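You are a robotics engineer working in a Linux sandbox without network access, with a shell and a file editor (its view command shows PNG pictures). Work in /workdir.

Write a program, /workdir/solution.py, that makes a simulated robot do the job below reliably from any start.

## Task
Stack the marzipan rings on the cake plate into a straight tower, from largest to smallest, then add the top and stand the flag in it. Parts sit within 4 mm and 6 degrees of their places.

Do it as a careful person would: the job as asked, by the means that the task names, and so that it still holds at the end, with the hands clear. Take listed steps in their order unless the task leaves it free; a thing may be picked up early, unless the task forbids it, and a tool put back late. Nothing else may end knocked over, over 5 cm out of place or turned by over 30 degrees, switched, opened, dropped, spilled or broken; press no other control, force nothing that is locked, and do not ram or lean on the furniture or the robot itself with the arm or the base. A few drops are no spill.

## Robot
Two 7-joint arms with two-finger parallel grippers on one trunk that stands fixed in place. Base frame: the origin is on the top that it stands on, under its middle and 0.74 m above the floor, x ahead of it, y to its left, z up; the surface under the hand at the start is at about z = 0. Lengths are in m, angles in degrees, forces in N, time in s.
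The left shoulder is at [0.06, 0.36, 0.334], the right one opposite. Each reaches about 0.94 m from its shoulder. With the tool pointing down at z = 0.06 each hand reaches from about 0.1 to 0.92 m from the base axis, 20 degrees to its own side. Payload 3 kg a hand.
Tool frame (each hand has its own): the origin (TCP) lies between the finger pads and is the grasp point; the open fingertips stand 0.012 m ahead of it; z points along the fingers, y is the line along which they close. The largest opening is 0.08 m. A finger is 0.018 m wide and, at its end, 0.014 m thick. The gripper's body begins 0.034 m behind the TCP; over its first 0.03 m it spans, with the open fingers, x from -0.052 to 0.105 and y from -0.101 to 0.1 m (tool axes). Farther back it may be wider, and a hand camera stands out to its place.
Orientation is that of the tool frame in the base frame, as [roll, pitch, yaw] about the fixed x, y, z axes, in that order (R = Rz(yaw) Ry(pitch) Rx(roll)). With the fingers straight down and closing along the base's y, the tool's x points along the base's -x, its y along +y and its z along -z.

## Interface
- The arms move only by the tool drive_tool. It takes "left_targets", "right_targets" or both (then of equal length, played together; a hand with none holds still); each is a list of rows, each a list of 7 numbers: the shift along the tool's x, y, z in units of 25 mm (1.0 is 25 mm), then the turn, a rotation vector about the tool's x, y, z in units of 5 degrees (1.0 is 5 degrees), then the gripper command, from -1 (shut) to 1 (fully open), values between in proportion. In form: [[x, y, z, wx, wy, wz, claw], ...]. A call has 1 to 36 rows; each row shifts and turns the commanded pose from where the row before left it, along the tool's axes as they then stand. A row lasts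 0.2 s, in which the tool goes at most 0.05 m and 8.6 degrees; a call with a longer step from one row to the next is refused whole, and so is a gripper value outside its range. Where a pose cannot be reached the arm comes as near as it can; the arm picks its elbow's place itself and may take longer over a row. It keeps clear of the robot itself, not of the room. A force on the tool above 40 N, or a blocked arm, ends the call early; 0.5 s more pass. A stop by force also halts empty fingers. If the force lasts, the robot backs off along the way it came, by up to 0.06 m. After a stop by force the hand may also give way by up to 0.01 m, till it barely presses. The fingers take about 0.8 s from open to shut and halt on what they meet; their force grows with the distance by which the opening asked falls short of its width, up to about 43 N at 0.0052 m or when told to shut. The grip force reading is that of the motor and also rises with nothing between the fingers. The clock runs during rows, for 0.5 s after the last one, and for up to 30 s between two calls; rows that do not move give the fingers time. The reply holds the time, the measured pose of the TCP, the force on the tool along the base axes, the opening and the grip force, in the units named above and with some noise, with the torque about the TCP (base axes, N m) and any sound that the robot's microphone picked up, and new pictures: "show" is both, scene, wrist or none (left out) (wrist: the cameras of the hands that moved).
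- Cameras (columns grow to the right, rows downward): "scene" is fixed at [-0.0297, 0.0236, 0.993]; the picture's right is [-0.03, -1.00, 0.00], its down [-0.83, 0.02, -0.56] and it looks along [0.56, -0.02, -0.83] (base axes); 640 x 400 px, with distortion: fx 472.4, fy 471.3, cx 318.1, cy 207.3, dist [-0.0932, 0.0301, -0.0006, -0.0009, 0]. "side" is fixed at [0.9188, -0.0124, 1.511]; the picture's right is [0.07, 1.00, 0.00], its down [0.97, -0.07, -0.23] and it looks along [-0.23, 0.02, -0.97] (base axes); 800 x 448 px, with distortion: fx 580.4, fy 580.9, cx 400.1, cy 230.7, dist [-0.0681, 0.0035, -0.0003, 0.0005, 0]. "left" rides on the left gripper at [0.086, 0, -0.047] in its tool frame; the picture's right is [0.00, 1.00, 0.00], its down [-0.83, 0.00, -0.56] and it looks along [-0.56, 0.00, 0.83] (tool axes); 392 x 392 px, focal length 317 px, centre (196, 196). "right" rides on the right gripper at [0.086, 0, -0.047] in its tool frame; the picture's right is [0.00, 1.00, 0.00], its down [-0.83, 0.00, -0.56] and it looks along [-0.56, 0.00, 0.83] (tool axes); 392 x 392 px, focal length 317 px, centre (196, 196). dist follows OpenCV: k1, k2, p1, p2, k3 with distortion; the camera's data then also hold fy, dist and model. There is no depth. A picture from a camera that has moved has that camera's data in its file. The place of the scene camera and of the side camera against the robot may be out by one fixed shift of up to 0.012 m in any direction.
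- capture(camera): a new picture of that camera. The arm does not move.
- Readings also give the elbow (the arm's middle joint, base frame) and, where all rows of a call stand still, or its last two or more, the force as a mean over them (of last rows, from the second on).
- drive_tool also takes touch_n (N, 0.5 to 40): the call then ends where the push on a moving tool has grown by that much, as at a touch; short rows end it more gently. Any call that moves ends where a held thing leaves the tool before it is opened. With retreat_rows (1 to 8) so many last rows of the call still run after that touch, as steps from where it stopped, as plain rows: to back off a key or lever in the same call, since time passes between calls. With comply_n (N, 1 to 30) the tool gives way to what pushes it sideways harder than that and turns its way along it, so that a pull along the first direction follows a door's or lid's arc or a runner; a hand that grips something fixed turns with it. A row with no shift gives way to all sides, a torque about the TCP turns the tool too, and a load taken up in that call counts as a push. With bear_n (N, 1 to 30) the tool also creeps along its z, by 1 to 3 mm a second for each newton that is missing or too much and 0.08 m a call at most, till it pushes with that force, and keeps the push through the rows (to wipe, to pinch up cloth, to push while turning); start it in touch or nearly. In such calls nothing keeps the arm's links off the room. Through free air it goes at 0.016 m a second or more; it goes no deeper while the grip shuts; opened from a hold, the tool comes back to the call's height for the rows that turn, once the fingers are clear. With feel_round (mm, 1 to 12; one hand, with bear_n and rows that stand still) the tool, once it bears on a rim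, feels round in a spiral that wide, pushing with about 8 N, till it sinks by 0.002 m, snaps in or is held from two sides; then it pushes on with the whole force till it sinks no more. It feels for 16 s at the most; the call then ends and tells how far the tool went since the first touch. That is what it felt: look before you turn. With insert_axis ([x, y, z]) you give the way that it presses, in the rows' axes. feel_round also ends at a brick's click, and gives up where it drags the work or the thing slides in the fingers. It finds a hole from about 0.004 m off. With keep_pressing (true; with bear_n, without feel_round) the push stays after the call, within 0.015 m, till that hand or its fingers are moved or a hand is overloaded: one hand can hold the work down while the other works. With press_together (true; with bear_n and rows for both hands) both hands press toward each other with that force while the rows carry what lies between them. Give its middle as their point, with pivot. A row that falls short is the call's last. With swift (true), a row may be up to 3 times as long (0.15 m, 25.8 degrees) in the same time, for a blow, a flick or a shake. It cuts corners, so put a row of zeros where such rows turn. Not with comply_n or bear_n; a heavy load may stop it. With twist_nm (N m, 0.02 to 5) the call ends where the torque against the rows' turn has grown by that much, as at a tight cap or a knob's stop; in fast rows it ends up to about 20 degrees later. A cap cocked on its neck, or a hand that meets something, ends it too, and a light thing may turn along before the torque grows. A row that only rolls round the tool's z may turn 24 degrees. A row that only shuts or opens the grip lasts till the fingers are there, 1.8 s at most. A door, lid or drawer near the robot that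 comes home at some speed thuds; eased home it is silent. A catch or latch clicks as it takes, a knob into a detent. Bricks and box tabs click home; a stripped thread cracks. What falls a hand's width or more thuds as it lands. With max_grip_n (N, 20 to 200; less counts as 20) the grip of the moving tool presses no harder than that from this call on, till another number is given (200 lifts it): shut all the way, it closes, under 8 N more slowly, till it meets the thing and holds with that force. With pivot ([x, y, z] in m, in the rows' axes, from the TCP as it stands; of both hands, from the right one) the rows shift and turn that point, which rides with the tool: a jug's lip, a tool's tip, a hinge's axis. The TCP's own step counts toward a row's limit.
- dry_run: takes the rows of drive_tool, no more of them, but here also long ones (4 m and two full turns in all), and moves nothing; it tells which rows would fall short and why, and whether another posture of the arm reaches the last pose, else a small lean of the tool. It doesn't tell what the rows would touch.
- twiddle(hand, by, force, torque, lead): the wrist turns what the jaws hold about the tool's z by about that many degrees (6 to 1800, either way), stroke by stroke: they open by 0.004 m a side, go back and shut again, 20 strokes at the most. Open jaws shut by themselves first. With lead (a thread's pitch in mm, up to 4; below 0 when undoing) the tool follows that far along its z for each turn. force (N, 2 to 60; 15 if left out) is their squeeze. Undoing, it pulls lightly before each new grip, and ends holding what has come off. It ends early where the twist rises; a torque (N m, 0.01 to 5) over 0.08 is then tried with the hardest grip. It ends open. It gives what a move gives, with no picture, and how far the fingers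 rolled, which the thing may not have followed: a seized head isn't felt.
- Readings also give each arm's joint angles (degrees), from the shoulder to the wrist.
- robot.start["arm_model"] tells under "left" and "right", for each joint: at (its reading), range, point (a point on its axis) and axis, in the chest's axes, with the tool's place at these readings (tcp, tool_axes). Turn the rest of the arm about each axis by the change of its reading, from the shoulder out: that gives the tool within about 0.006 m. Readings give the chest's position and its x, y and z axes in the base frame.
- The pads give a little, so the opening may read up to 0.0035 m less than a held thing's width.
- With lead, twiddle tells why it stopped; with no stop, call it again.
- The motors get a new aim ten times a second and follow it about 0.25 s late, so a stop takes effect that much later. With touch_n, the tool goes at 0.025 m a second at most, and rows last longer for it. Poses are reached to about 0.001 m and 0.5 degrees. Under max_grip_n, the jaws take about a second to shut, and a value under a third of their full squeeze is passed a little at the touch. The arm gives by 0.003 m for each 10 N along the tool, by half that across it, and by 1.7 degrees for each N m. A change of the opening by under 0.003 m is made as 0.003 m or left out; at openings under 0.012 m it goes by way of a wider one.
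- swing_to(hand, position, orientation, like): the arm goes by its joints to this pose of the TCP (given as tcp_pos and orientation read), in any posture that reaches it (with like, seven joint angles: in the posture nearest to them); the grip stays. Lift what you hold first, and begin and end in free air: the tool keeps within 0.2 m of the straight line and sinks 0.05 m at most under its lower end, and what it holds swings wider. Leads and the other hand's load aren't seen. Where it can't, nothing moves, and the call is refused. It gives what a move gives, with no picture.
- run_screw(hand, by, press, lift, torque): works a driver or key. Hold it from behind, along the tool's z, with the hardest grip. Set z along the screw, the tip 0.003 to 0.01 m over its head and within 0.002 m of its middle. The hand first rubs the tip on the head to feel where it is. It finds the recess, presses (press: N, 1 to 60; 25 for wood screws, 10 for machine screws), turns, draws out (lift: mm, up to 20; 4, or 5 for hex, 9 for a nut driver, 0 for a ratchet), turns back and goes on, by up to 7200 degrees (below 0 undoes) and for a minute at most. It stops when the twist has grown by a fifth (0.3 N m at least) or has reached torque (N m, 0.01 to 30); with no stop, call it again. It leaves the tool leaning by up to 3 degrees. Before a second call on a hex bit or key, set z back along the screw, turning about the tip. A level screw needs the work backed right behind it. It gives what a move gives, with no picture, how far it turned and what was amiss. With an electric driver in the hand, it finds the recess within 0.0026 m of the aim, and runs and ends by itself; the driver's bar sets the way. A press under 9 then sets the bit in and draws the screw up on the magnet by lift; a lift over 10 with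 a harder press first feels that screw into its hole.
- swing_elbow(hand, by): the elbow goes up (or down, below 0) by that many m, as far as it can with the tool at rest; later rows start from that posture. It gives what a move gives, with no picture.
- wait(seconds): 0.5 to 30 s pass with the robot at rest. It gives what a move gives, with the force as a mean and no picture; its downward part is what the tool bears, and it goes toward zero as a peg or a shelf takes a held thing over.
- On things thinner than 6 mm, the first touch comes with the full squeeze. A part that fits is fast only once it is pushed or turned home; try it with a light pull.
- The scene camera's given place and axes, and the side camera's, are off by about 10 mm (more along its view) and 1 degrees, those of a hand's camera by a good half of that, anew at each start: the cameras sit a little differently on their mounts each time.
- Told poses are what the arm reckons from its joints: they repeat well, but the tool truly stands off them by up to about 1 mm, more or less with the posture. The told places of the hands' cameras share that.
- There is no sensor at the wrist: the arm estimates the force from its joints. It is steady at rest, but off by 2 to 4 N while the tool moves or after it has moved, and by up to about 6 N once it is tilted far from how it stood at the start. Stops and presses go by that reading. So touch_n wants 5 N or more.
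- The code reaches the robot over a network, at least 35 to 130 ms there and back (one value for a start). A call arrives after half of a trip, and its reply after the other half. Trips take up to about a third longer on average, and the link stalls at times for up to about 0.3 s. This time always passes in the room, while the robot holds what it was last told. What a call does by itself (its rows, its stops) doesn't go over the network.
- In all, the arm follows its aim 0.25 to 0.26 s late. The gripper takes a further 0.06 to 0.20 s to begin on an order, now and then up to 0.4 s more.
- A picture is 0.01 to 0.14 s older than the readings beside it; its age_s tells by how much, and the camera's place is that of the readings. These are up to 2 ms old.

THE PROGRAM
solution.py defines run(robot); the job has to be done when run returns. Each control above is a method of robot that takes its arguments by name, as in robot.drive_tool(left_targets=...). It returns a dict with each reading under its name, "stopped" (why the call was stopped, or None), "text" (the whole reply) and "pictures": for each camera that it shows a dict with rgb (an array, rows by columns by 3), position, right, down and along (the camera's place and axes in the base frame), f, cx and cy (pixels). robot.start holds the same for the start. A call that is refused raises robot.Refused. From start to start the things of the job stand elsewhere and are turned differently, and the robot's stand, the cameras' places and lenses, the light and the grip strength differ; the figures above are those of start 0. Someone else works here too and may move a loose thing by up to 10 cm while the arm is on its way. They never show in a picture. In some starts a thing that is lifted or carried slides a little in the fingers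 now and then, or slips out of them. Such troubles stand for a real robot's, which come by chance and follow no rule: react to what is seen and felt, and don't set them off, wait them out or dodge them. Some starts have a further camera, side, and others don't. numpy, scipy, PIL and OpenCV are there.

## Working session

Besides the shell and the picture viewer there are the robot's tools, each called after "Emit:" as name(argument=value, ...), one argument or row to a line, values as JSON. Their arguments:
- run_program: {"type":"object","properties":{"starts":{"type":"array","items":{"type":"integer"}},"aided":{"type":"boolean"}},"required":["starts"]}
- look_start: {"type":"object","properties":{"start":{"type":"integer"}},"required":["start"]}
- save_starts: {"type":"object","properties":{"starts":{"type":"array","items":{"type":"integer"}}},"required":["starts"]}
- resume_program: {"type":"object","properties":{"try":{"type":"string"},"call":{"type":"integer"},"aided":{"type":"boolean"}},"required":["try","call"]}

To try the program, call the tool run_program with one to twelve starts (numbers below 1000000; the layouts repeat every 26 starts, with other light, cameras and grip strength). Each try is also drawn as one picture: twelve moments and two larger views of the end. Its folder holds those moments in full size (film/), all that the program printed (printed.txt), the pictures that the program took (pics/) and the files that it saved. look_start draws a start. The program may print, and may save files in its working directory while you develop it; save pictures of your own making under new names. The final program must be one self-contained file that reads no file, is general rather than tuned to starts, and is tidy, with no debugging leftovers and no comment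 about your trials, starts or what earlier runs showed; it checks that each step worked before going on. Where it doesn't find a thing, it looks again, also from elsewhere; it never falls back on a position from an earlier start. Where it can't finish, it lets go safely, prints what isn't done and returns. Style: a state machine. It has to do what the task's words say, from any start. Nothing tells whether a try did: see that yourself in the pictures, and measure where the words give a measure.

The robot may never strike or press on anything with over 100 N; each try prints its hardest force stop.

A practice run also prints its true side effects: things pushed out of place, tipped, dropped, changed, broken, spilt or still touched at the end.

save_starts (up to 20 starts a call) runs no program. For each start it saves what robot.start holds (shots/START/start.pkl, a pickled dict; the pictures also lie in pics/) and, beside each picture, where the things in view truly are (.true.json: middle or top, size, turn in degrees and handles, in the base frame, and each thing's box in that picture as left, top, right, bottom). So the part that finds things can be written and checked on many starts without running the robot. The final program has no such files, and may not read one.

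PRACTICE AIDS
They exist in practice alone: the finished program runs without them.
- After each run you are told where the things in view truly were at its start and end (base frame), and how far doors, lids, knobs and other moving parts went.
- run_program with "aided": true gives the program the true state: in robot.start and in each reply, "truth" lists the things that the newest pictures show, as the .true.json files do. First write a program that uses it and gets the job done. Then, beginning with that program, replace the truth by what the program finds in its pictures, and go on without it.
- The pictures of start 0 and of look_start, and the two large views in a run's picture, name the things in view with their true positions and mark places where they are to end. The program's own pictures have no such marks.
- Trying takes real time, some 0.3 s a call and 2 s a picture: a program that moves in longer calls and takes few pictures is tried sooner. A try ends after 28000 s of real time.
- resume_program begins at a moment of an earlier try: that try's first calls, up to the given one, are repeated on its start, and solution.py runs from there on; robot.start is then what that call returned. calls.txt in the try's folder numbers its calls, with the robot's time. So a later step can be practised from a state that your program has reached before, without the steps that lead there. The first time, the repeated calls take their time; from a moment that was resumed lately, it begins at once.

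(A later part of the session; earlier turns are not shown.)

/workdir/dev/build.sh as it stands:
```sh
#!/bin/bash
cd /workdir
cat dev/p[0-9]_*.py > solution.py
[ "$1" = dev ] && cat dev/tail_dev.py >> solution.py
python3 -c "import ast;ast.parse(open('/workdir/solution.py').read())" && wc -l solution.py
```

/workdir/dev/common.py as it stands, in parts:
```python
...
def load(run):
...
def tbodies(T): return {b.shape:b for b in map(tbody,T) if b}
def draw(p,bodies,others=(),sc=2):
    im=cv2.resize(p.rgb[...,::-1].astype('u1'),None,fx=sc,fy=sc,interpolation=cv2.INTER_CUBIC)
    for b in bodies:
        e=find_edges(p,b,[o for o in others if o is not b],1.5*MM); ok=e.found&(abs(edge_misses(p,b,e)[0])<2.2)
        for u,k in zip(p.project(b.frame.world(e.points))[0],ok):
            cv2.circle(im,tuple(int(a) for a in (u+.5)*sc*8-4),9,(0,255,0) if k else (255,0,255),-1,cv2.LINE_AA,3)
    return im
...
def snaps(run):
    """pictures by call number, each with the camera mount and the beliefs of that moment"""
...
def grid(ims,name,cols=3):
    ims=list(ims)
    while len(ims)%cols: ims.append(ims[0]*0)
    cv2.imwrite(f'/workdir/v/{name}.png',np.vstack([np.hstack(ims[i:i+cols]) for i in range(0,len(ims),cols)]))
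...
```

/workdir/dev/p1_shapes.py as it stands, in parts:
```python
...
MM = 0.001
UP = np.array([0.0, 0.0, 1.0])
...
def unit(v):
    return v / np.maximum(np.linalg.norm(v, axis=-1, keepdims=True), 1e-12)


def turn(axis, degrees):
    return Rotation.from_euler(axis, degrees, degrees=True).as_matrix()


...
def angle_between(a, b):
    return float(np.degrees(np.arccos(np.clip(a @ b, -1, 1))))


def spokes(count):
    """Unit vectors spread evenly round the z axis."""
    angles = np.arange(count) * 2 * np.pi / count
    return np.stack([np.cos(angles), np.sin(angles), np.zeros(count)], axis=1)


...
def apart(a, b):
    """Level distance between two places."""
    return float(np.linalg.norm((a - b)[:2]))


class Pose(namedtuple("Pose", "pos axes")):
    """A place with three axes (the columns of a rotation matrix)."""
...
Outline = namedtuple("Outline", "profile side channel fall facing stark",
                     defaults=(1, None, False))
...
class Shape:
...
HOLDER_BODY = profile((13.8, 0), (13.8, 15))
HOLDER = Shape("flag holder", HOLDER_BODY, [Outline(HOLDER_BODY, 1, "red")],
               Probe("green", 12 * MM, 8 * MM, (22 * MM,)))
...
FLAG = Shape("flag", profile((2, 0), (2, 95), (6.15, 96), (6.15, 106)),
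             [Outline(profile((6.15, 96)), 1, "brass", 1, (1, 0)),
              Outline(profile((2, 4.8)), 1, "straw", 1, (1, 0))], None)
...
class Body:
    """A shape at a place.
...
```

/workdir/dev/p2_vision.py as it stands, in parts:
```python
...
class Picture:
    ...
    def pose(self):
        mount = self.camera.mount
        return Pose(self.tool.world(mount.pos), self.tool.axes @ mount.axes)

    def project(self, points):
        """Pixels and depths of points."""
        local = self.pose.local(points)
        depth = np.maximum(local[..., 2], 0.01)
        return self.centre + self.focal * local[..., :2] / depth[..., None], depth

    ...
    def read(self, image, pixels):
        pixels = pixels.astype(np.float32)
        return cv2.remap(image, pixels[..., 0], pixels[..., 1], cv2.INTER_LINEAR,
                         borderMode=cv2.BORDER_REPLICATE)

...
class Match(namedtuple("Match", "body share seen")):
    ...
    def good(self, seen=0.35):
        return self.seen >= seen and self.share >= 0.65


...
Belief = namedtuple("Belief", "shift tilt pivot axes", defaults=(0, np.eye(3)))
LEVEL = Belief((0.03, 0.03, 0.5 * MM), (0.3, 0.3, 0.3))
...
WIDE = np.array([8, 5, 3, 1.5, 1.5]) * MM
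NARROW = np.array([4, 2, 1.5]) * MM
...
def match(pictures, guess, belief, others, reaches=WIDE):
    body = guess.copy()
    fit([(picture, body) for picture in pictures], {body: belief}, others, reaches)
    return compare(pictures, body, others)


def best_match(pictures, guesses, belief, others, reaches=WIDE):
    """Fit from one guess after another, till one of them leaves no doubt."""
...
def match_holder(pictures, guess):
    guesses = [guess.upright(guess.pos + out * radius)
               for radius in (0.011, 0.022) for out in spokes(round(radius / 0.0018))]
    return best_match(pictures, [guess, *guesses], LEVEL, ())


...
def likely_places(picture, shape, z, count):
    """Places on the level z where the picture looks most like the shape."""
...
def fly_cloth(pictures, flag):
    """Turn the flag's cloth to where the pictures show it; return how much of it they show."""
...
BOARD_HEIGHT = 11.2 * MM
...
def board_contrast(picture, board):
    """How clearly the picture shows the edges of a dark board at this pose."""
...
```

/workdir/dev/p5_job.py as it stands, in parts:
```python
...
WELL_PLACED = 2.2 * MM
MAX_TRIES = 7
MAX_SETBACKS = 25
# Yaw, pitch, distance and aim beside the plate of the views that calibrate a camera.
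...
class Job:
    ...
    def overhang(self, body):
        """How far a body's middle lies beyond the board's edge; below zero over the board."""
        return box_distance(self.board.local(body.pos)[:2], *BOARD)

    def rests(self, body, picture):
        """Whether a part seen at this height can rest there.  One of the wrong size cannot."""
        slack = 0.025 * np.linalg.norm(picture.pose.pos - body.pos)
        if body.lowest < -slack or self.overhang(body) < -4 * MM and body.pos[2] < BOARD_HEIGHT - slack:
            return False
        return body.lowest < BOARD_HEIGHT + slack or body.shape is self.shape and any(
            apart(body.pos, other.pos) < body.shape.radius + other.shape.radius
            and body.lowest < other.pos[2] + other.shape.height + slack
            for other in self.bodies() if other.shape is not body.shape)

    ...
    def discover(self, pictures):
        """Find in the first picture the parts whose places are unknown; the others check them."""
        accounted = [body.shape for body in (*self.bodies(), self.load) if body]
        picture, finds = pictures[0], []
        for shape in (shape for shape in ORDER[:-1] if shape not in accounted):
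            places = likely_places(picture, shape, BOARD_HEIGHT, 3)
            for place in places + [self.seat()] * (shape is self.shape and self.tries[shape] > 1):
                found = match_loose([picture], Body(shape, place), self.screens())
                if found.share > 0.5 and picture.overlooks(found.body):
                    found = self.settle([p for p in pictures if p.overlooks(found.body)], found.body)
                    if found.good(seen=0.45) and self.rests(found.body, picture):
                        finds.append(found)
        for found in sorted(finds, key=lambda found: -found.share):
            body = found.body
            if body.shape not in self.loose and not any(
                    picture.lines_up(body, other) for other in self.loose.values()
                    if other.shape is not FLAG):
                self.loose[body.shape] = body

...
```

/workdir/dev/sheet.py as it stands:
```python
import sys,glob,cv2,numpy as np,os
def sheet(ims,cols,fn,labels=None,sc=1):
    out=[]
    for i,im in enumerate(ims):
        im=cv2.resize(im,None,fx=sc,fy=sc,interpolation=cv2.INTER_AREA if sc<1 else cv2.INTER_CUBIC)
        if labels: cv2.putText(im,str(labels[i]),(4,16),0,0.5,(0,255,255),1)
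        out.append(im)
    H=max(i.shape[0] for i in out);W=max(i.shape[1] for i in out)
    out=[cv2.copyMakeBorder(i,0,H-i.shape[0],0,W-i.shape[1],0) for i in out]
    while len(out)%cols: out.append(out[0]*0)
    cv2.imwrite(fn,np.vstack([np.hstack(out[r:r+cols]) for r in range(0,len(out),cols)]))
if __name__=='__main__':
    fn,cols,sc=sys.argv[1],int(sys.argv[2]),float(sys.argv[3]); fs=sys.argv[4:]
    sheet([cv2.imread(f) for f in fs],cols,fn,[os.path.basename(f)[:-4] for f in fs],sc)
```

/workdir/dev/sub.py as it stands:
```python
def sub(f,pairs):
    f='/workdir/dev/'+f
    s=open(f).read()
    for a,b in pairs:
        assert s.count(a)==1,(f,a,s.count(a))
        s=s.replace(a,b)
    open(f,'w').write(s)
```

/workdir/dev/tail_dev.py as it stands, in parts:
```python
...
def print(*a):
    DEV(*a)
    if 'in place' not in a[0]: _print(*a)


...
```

```bash
cd /workdir; cat > /tmp/c.py <<'EOF'
exec(open('/workdir/dev/common.py').read())
ims=[]
for run in sys.argv[1:]:
    st,cams,P=load(run); p=P[0]
    T=tbodies(st['truth']); 
    out=[]
    for place in likely_places(p, HOLDER, BOARD_HEIGHT, 30):
        found = match([p], Body(HOLDER, place), LEVEL, (), NARROW)
        board = max((Pose(found.body.pos, turn("z", yaw)) for yaw in range(-12, 13)), key=lambda board: board_contrast(p, board))
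        flag = Body(FLAG, board.pos)
        out.append((found.share+fly_cloth([p], flag)+board_contrast(p, board) / 60, found.share,fly_cloth([p], flag),board_contrast(p, board) / 60,*found.body.pos[:2]))
    print(run,T[FLAG].pos); print(np.array(sorted(out)[::-1][:3]))
    ims.append(cv2.resize(p.rgb[...,::-1].astype('u1'),(660,660),interpolation=cv2.INTER_CUBIC))
grid(ims[:3],'c',min(3,len(ims)))
EOF
python3 /tmp/c.py 019_start0 019_start12 019_start29 019_start4 019_start24 019_start28 019_start31 019_start33
```

```text
019_start0 [0.64 0.04 0.01]
[[1.77 0.35 0.44 0.97 0.65 0.04]
 [1.17 0.44 0.   0.73 0.68 0.16]
 [1.1  0.38 0.   0.72 0.7  0.1 ]]
019_start12 [0.79 0.07 0.01]
[[2.43 0.92 0.52 0.99 0.79 0.06]
 [1.41 0.29 0.31 0.8  0.83 0.11]
 [1.06 0.47 0.   0.59 0.45 0.24]]
019_start29 [0.64 0.12 0.01]
[[ 2.07  0.56  0.55  0.97  0.64  0.12]
 [ 1.22  0.53  0.02  0.67  0.69  0.1 ]
 [ 1.21  0.59  0.    0.62  0.44 -0.07]]
019_start4 [0.69 0.06 0.01]
[[2.   0.62 0.4  0.98 0.69 0.07]
 [1.25 0.29 0.   0.95 0.68 0.23]
 [1.24 0.29 0.   0.94 0.69 0.27]]
019_start24 [0.64 0.07 0.01]
[[2.04 0.56 0.49 0.98 0.65 0.08]
 [1.16 0.35 0.   0.81 0.67 0.21]
 [1.1  0.59 0.   0.52 0.7  0.24]]
019_start28 [0.65 0.03 0.01]
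[[2.3  0.76 0.55 0.99 0.66 0.02]
 [1.22 0.32 0.   0.9  0.67 0.33]
 [1.09 0.24 0.1  0.76 0.7  0.08]]
019_start31 [0.64 0.01 0.01]
[[1.83 0.53 0.32 0.97 0.63 0.  ]
 [1.16 0.32 0.   0.83 0.67 0.18]
 [1.15 0.35 0.   0.8  0.69 0.06]]
019_start33 [0.64 0.09 0.01]
[[2.26 0.71 0.57 0.99 0.64 0.09]
 [1.47 0.35 0.16 0.95 0.65 0.17]
 [1.27 0.35 0.   0.92 0.65 0.32]]
```

View /workdir/v/c.png

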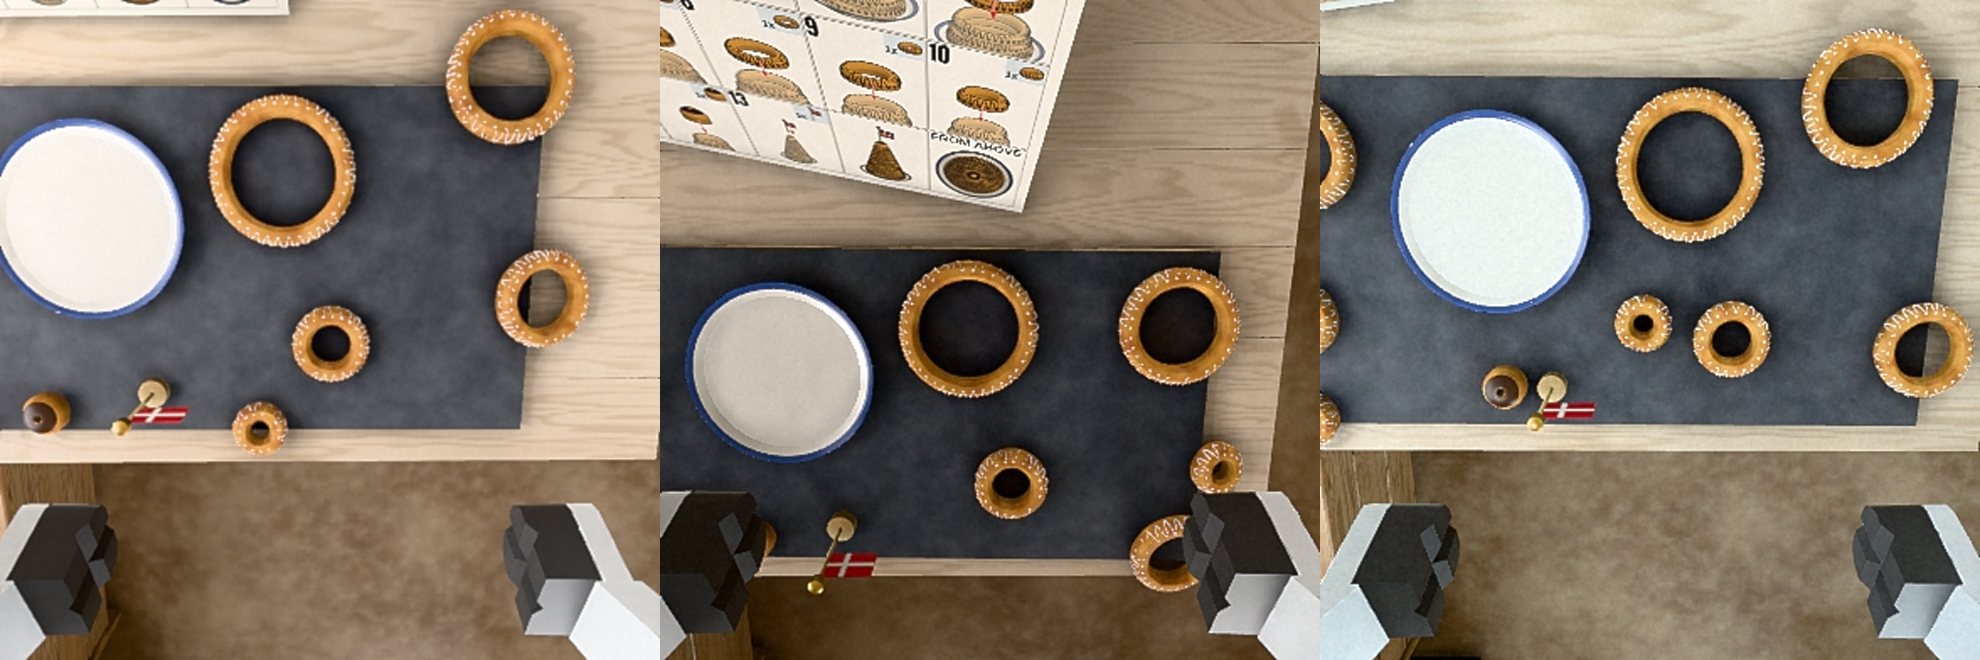

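```bash
cd /workdir; cat > /tmp/c.py <<'EOF'
exec(open('/workdir/dev/common.py').read())
ims=[]
for run in sys.argv[1:]:
    st,cams,P=load(run); p=P[0]
    T=tbodies(st['truth']); 
    L=likely_places(p, HOLDER, BOARD_HEIGHT, 30)
    place=min(L,key=lambda q:apart(q,T[FLAG].pos)); rank=[apart(q,place) for q in L].index(0)
    a=match([p], Body(HOLDER, place), LEVEL, (), NARROW); b=match([p], Body(HOLDER, place), LEVEL, (), WIDE); c=match_holder([p],Body(HOLDER, place))
    d=match([p], Body(HOLDER, place), Belief((0.03,)*3,LEVEL.tilt), (), WIDE)
    print(run,rank,len(L),[(round(float(m.share),2),np.round((m.body.pos-place)*1000,1)) for m in (a,b,c,d)])
    im=draw(p,[a.body],(),8); u=(p.project(a.body.middle)[0]*8).astype(int)
    im=np.pad(im,((200,200),(200,200),(0,0))); ims.append(im[u[1]:u[1]+400,u[0]:u[0]+400])
grid(ims,'c',4)
EOF
python3 /tmp/c.py 019_start0 019_start12 019_start29 019_start4 019_start24 019_start28 019_start31 019_start33
```

```text
019_start0 0 30 [(0.35, array([ 0.5,  0.5, -0. ])), (0.53, array([ 2.8, -2.9,  0. ])), (0.68, array([-3.5,  1.7, -0. ])), (0.68, array([ 11.7, -12.6, -37.9]))]
019_start12 16 30 [(0.92, array([-1.7, -1.7, -0. ])), (0.67, array([ 7. , -5.5,  0. ])), (0.92, array([-1.7, -1.7, -0. ])), (0.67, array([ 3.9, -4. ,  5. ]))]
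019_start29 0 30 [(0.56, array([ 1.1,  0.4, -0. ])), (0.56, array([ 5.3, -2. , -0. ])), (0.56, array([ 5.3, -2. , -0. ])), (0.71, array([ 15.7,  -7.7, -36.9]))]
019_start4 0 30 [(0.62, array([ 0.6,  2.1, -0. ])), (0.62, array([ 0.6,  2.1, -0. ])), (0.62, array([ 0.6,  2.1, -0. ])), (0.68, array([ 13.5,  -6.8, -26.1]))]
019_start24 0 30 [(0.56, array([ 1.1,  0.6, -0. ])), (0.56, array([ 5.5, -2.3, -0. ])), (0.56, array([ 5.5, -2.3, -0. ])), (0.74, array([ 16.3, -11.3, -36.5]))]
019_start28 0 30 [(0.76, array([-1.9,  0.2, -0. ])), (0.5, array([ 3.5, -4.6, -0. ])), (0.76, array([-1.9,  0.2, -0. ])), (0.62, array([ 12.5, -14.4, -34.1]))]
019_start31 0 30 [(0.53, array([-1.9,  1.9, -0. ])), (0.53, array([-2. ,  1.9, -0. ])), (0.53, array([-2. ,  1.9, -0. ])), (0.65, array([ 10. , -13.7, -32.6]))]
019_start33 0 30 [(0.71, array([ 1.7,  1.4, -0. ])), (0.53, array([ 5.8, -1.6, -0. ])), (0.71, array([ 1.8,  1.5, -0. ])), (0.68, array([ 16.5,  -9.8, -37.8]))]
```

View /workdir/v/c.png

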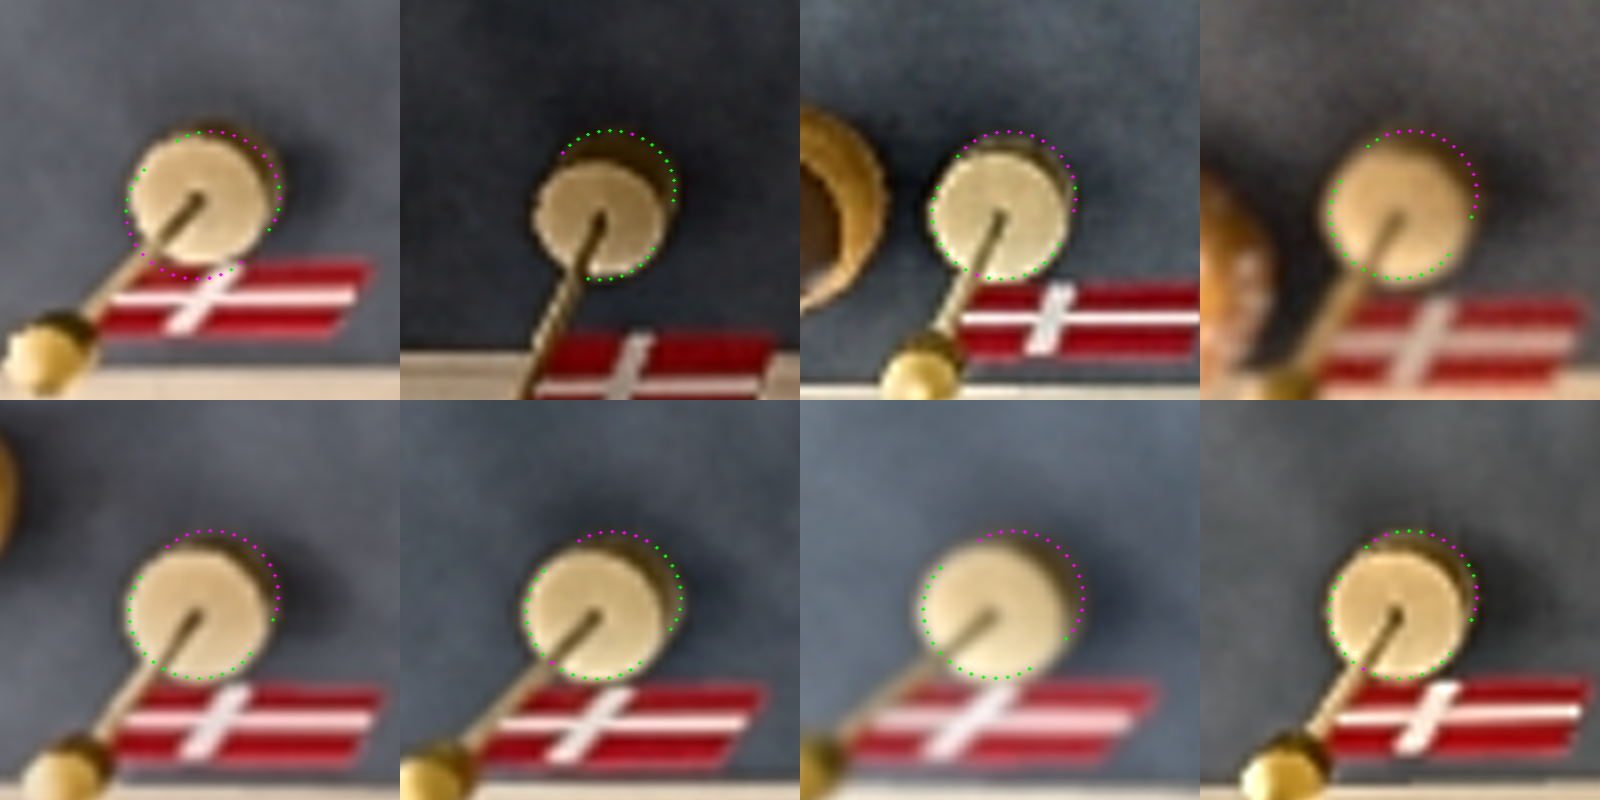

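```bash
cd /workdir; cat > /tmp/c.py <<'EOF'
exec(open('/workdir/dev/common.py').read())
A=Shape("h", HOLDER_BODY, [Outline(HOLDER_BODY, 1, "red")],None)
B=Shape("h", HOLDER_BODY, [Outline(HOLDER_BODY[1:], 1, "red")],None)
C=Shape("h", HOLDER_BODY, [Outline(HOLDER_BODY[1:], 1, "green")],None)
for run in sys.argv[1:]:
    S=snaps(run); ns=sorted(S)
    st,log=pickle.load(open(f'/workdir/runs/{run}/log.pkl','rb')); T=tbodies(st['truth'])
    last=log[-1][1]['snap']['mounts']
    print(run,T[FLAG].pos*1000)
    for n in ns:
        p=S[n]
        if not(p.tag.startswith(('find_plate','calibrate')) or p.tag.endswith('flag') and p.tag.startswith('inspect')): continue
        p.camera.mount=Pose(*last[p.hand])
        g=np.append(T[FLAG].pos[:2],BOARD_HEIGHT)
        ms=[best_match([p],[Body(sh,g+o) for o in [np.zeros(3),*spokes(4)*.004]],LEVEL,(),NARROW) for sh in (A,B,C)]
        if ms[0].seen>.3: print('  ',n,p.tag[:9],f'{angle_between(unit(p.pose.pos-g),UP):.0f}',[f'{m.share:.2f} {np.round((m.body.pos-g)[:2]*1000,1)}' for m in ms])
EOF
python3 /tmp/c.py 019_start0 019_start12 019_start29 019_start4 019_start24 019_start33
```

```text
019_start0 [635.  44.  11.]
   2 find_plat 25 ['0.68 [ 0.8 -0.7]', '0.94 [ 1.1 -0.4]', '0.97 [ 1.2 -0.4]']
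   3 find_plat 16 ['0.85 [ 0.3 -0.8]', '0.88 [2.  0.1]', '0.85 [2.5 0.4]']
   4 calibrate 49 ['0.74 [ 0.5 -0.6]', '0.97 [ 0.2 -0.6]', '0.97 [ 0.2 -0.6]']
   5 calibrate 57 ['0.71 [ 0.8 -0.7]', '0.97 [ 0.4 -0.7]', '0.97 [ 0.4 -0.7]']
   6 calibrate 35 ['0.88 [ 1.  -1.1]', '0.94 [ 0.7 -0.5]', '0.97 [ 0.9 -0.5]']
   7 calibrate 29 ['0.97 [ 0.8 -0.9]', '0.94 [ 0.9 -0.5]', '0.91 [ 0.9 -0.5]']
   9 find_plat 31 ['0.88 [ 0.1 -0.4]', '0.97 [-0.1 -0.9]', '0.97 [-0.1 -0.9]']
   11 calibrate 60 ['0.71 [ 0.1 -0.7]', '1.00 [-0.2 -1.3]', '1.00 [-0.1 -1.3]']
   12 calibrate 43 ['1.00 [ 0.8 -0.4]', '1.00 [-0.  -1.1]', '1.00 [ 0.  -1.2]']
   13 calibrate 43 ['1.00 [0.4 0.4]', '1.00 [-0.1 -0.6]', '1.00 [-0.  -0.6]']
019_start12 [794.65  66.    11.  ]
   2 find_plat 35 ['0.94 [-0.6 -1.8]', '1.00 [-1.  -1.6]', '1.00 [-0.9 -1.6]']
   3 calibrate 50 ['0.79 [-0.3 -2. ]', '0.97 [-0.7 -2. ]', '0.97 [-0.7 -2. ]']
   4 calibrate 57 ['0.71 [-0.6 -0.9]', '0.97 [-0.9 -1. ]', '0.97 [-0.9 -1. ]']
   5 calibrate 35 ['1.00 [ 0.4 -2.4]', '0.97 [-0.2 -1.8]', '0.97 [-0.1 -1.8]']
   6 calibrate 29 ['0.91 [ 0.1 -2.2]', '0.85 [-0.  -1.9]', '0.88 [-0. -2.]']
   9 calibrate 53 ['1.00 [ 1.2 -1.5]', '1.00 [-0.8 -2.1]', '1.00 [-0.6 -2.1]']
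   10 calibrate 62 ['0.91 [-0.1 -1.3]', '0.97 [-1.2 -2. ]', '0.97 [-1.2 -2. ]']
   11 calibrate 44 ['0.97 [-0.  -0.6]', '0.91 [-0.5 -1.5]', '0.88 [-0.5 -1.5]']
019_start29 [641. 121.  11.]
   2 find_plat 21 ['0.62 [-0.1 -0.3]', '0.97 [-0.2 -0.3]', '1.00 [-0.1 -0.3]']
   3 calibrate 50 ['0.91 [ 0.7 -0.9]', '0.97 [-0.6 -0.6]', '0.97 [-0.6 -0.6]']
   4 calibrate 57 ['0.91 [ 0.9 -0.3]', '1.00 [-0.2 -0.1]', '1.00 [-0.2 -0.1]']
   5 calibrate 36 ['1.00 [ 0.4 -0.9]', '0.97 [ 0.1 -0.5]', '0.97 [ 0.1 -0.5]']
   6 calibrate 30 ['0.91 [ 0.5 -1. ]', '0.88 [ 0.4 -0.6]', '0.91 [ 0.4 -0.6]']
   8 find_plat 36 ['1.00 [1.2 0.2]', '1.00 [ 1.1 -1.5]', '1.00 [ 1.1 -1.4]']
   9 calibrate 55 ['0.97 [1.5 0. ]', '0.97 [ 0.1 -1. ]', '0.97 [ 0.1 -0.9]']
   10 calibrate 62 ['0.71 [ 0.5 -1.4]', '0.97 [-0.4 -1.7]', '0.97 [-0.3 -1.6]']
   11 calibrate 44 ['0.97 [ 0.6 -0.4]', '0.94 [ 0.2 -1.4]', '0.94 [ 0.3 -1.4]']
   154 inspect/l 29 ['0.82 [ 0.3 -0.7]', '0.82 [ 0.1 -0.4]', '0.79 [ 0.1 -0.4]']
019_start4 [694.  62.  11.]
   2 find_plat 27 ['0.62 [-1.2 -2.7]', '1.00 [-1.6 -2.4]', '1.00 [-1.4 -2.4]']
   3 calibrate 50 ['0.65 [-1.4 -2.4]', '0.97 [-1.9 -2.4]', '1.00 [-2.  -2.4]']
   4 calibrate 59 ['0.59 [-1.8 -2.1]', '0.91 [-2.3 -2.2]', '0.91 [-2.3 -2.2]']
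   5 calibrate 38 ['0.76 [-0.7 -2.7]', '0.94 [-0.9 -2.5]', '0.94 [-0.9 -2.5]']
   6 calibrate 34 ['0.83 [-0.5 -2.6]', '0.91 [-1. -2.]', '0.91 [-1. -2.]']
   8 find_plat 35 ['0.85 [ 0.9 -1.7]', '0.97 [ 0.3 -2.4]', '0.94 [ 0.4 -2.4]']
   9 calibrate 53 ['0.73 [ 0.2 -0.5]', '1.00 [-0.9 -2. ]', '1.00 [-0.9 -2. ]']
   10 calibrate 61 ['0.59 [-0.  -2.2]', '0.97 [-0.3 -2.6]', '0.97 [-0.2 -2.6]']
   11 calibrate 44 ['1.00 [ 0.7 -1.8]', '1.00 [-0.4 -2.8]', '1.00 [-0.4 -2.9]']
   12 calibrate 43 ['1.00 [ 0.4 -1.1]', '1.00 [ 0.1 -2. ]', '1.00 [ 0.1 -2.1]']
   153 inspect/l 27 ['0.74 [-1.1 -2.3]', '0.82 [-1.5 -2.1]', '0.82 [-1.5 -2. ]']
   154 inspect/t 24 ['0.82 [-0.7 -2.1]', '0.82 [-1.  -1.9]', '0.85 [-0.9 -1.8]']
019_start24 [641.  65.  11.]
   2 find_plat 24 ['0.56 [-0.7 -0.6]', '0.97 [-0.6 -0.4]', '1.00 [-0.4 -0.5]']
   3 calibrate 50 ['0.59 [-1.2 -0.8]', '1.00 [-1.2 -1.1]', '1.00 [-1.2 -1.1]']
   4 calibrate 59 ['0.59 [-1.1  0. ]', '0.97 [-1.  -0.2]', '0.94 [-1.  -0.2]']
   5 calibrate 38 ['0.68 [-0.7 -0.3]', '1.00 [-0.5 -0.2]', '1.00 [-0.5 -0.3]']
   6 calibrate 34 ['0.74 [ 0.1 -1.4]', '0.91 [ 0.  -0.8]', '0.85 [ 0.1 -0.9]']
   8 find_plat 33 ['0.88 [ 1.4 -0.2]', '0.94 [ 1.  -0.8]', '0.94 [ 1.  -0.8]']
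   9 calibrate 53 ['0.62 [3.7 0.2]', '0.00 [0. 0.]', '0.00 [0. 0.]']
   10 calibrate 61 ['0.65 [1.7 0.1]', '0.97 [ 1.  -0.6]', '0.97 [ 1.1 -0.6]']
   11 calibrate 44 ['0.96 [2.  0.7]', '0.92 [ 0.9 -0.3]', '0.92 [ 1.  -0.3]']
   153 inspect/l 29 ['0.68 [-0.3 -0.7]', '0.82 [-0.5 -0.4]', '0.82 [-0.5 -0.4]']
   154 inspect/t 26 ['0.85 [-0.2 -0.7]', '0.82 [-0.4 -0.5]', '0.82 [-0.4 -0.5]']
019_start33 [640.  89.  11.]
   2 find_plat 23 ['0.68 [ 0.1 -1.8]', '0.97 [-0.1 -1.6]', '1.00 [ 0.  -1.6]']
   3 calibrate 50 ['0.79 [ 0.8 -1.9]', '0.97 [ 0.4 -1.9]', '0.97 [ 0.4 -1.9]']
   4 calibrate 57 ['0.79 [ 0.9 -1.3]', '1.00 [ 0.2 -1.1]', '0.97 [ 0.2 -1.1]']
   5 calibrate 35 ['1.00 [ 0.7 -2.3]', '1.00 [ 0.3 -1.7]', '0.97 [ 0.3 -1.7]']
   6 calibrate 29 ['0.97 [ 0.5 -2. ]', '0.97 [ 0.4 -1.7]', '0.97 [ 0.4 -1.7]']
   8 find_plat 34 ['0.94 [-0.1  0.9]', '0.94 [-0.4  0.5]', '0.91 [-0.4  0.5]']
   9 calibrate 54 ['0.97 [1.  0.9]', '0.94 [-0.2 -0. ]', '0.91 [-0.2 -0.1]']
   10 calibrate 60 ['0.97 [1.4 2. ]', '0.94 [-0.   1.1]', '0.94 [0.  1.1]']
   11 calibrate 43 ['1.00 [-0.1  2. ]', '0.97 [-0.6  0.9]', '0.79 [-0.6  0.8]']
   163 inspect/l 28 ['0.85 [ 0.7 -1.9]', '0.79 [ 0.4 -1.5]', '0.76 [ 0.4 -1.5]']
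   164 inspect/t 24 ['0.79 [ 0.1 -1.4]', '0.82 [-0.2 -1.2]', '0.79 [-0.1 -1.2]']
```

```bash
cd /workdir/dev; python3 - <<'EOF'
from sub import sub
sub('p1_shapes.py',[('[Outline(HOLDER_BODY, 1, "red")]','[Outline(HOLDER_BODY[1:], 1, "red")]')])
sub('p5_job.py',[('''                    if found.good(seen=0.45) and self.rests(found.body, picture):
''','''                    if found.good(seen=0.6) and self.rests(found.body, picture):
'''),
('''        if body.lowest < -slack or self.overhang(body) < -4 * MM and body.pos[2] < BOARD_HEIGHT - slack:
            return False
''','''        sunk = self.overhang(body) < -4 * MM and body.pos[2] < BOARD_HEIGHT - slack
        if sunk or body.lowest < -slack or body.tilt > MAX_TILT:
            return False
'''),
('MAX_TRIES = 7\n','MAX_TILT = 40\nMAX_TRIES = 7\n')])
EOF
cd /workdir; (python3 /tmp/b.py 019_start0 019_start24 019_start28 019_start31 > /tmp/o1.txt 2>&1 &) ; python3 /tmp/b.py 019_start4 019_start12 019_start29 019_start33; sleep 3; cat /tmp/o1.txt; dev/build.sh dev
```

```text
019_start4 1 16.2s tilted [('125', 10), ('115', 11), ('65 ', 20)] ['125 mm ring: [ 2. -2. -6.] 9/10', '115 mm ring: [-0.  2. -8.] 9/11']
019_start12 1 19.7s tilted [('95 ', 12), ('55 ', 15)] ['95 mm ring: MISSING [0.83 0.42] t12', '55 mm ring: MISSING [0.73 0.46] t15', 'top: MISSING [ 0.81 -0.03] t0']
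019_start29 1 14.1s tilted [] []
019_start33 1 15.5s tilted [('125', 9), ('95 ', 12)] ['125 mm ring: [ 5. -0. -9.] 7/9', '95 mm ring: [ 1.  3. -6.] 12/12']
019_start0 1 10.0s tilted [('145', 8), ('125', 9), ('115', 9), ('95 ', 11)] ['135 mm ring: MISSING [0.42 0.18] t0', '125 mm ring: [ 2. -1. -5.] 7/9', '115 mm ring: MISSING [0.34 0.39] t9', '95 mm ring: MISSING [0.54 0.43] t11']
019_start24 1 11.7s tilted [('115', 8), ('95 ', 13)] ['95 mm ring: [ 1.  2. -5.] 13/13']
019_start28 1 14.4s tilted [('115', 10)] ['115 mm ring: [ 1.  2. -7.] 8/10']
019_start31 1 17.0s tilted [('115', 9), ('55 ', 19)] ['55 mm ring: [-1. -0. -2.] 25/19']
1607 solution.py
```

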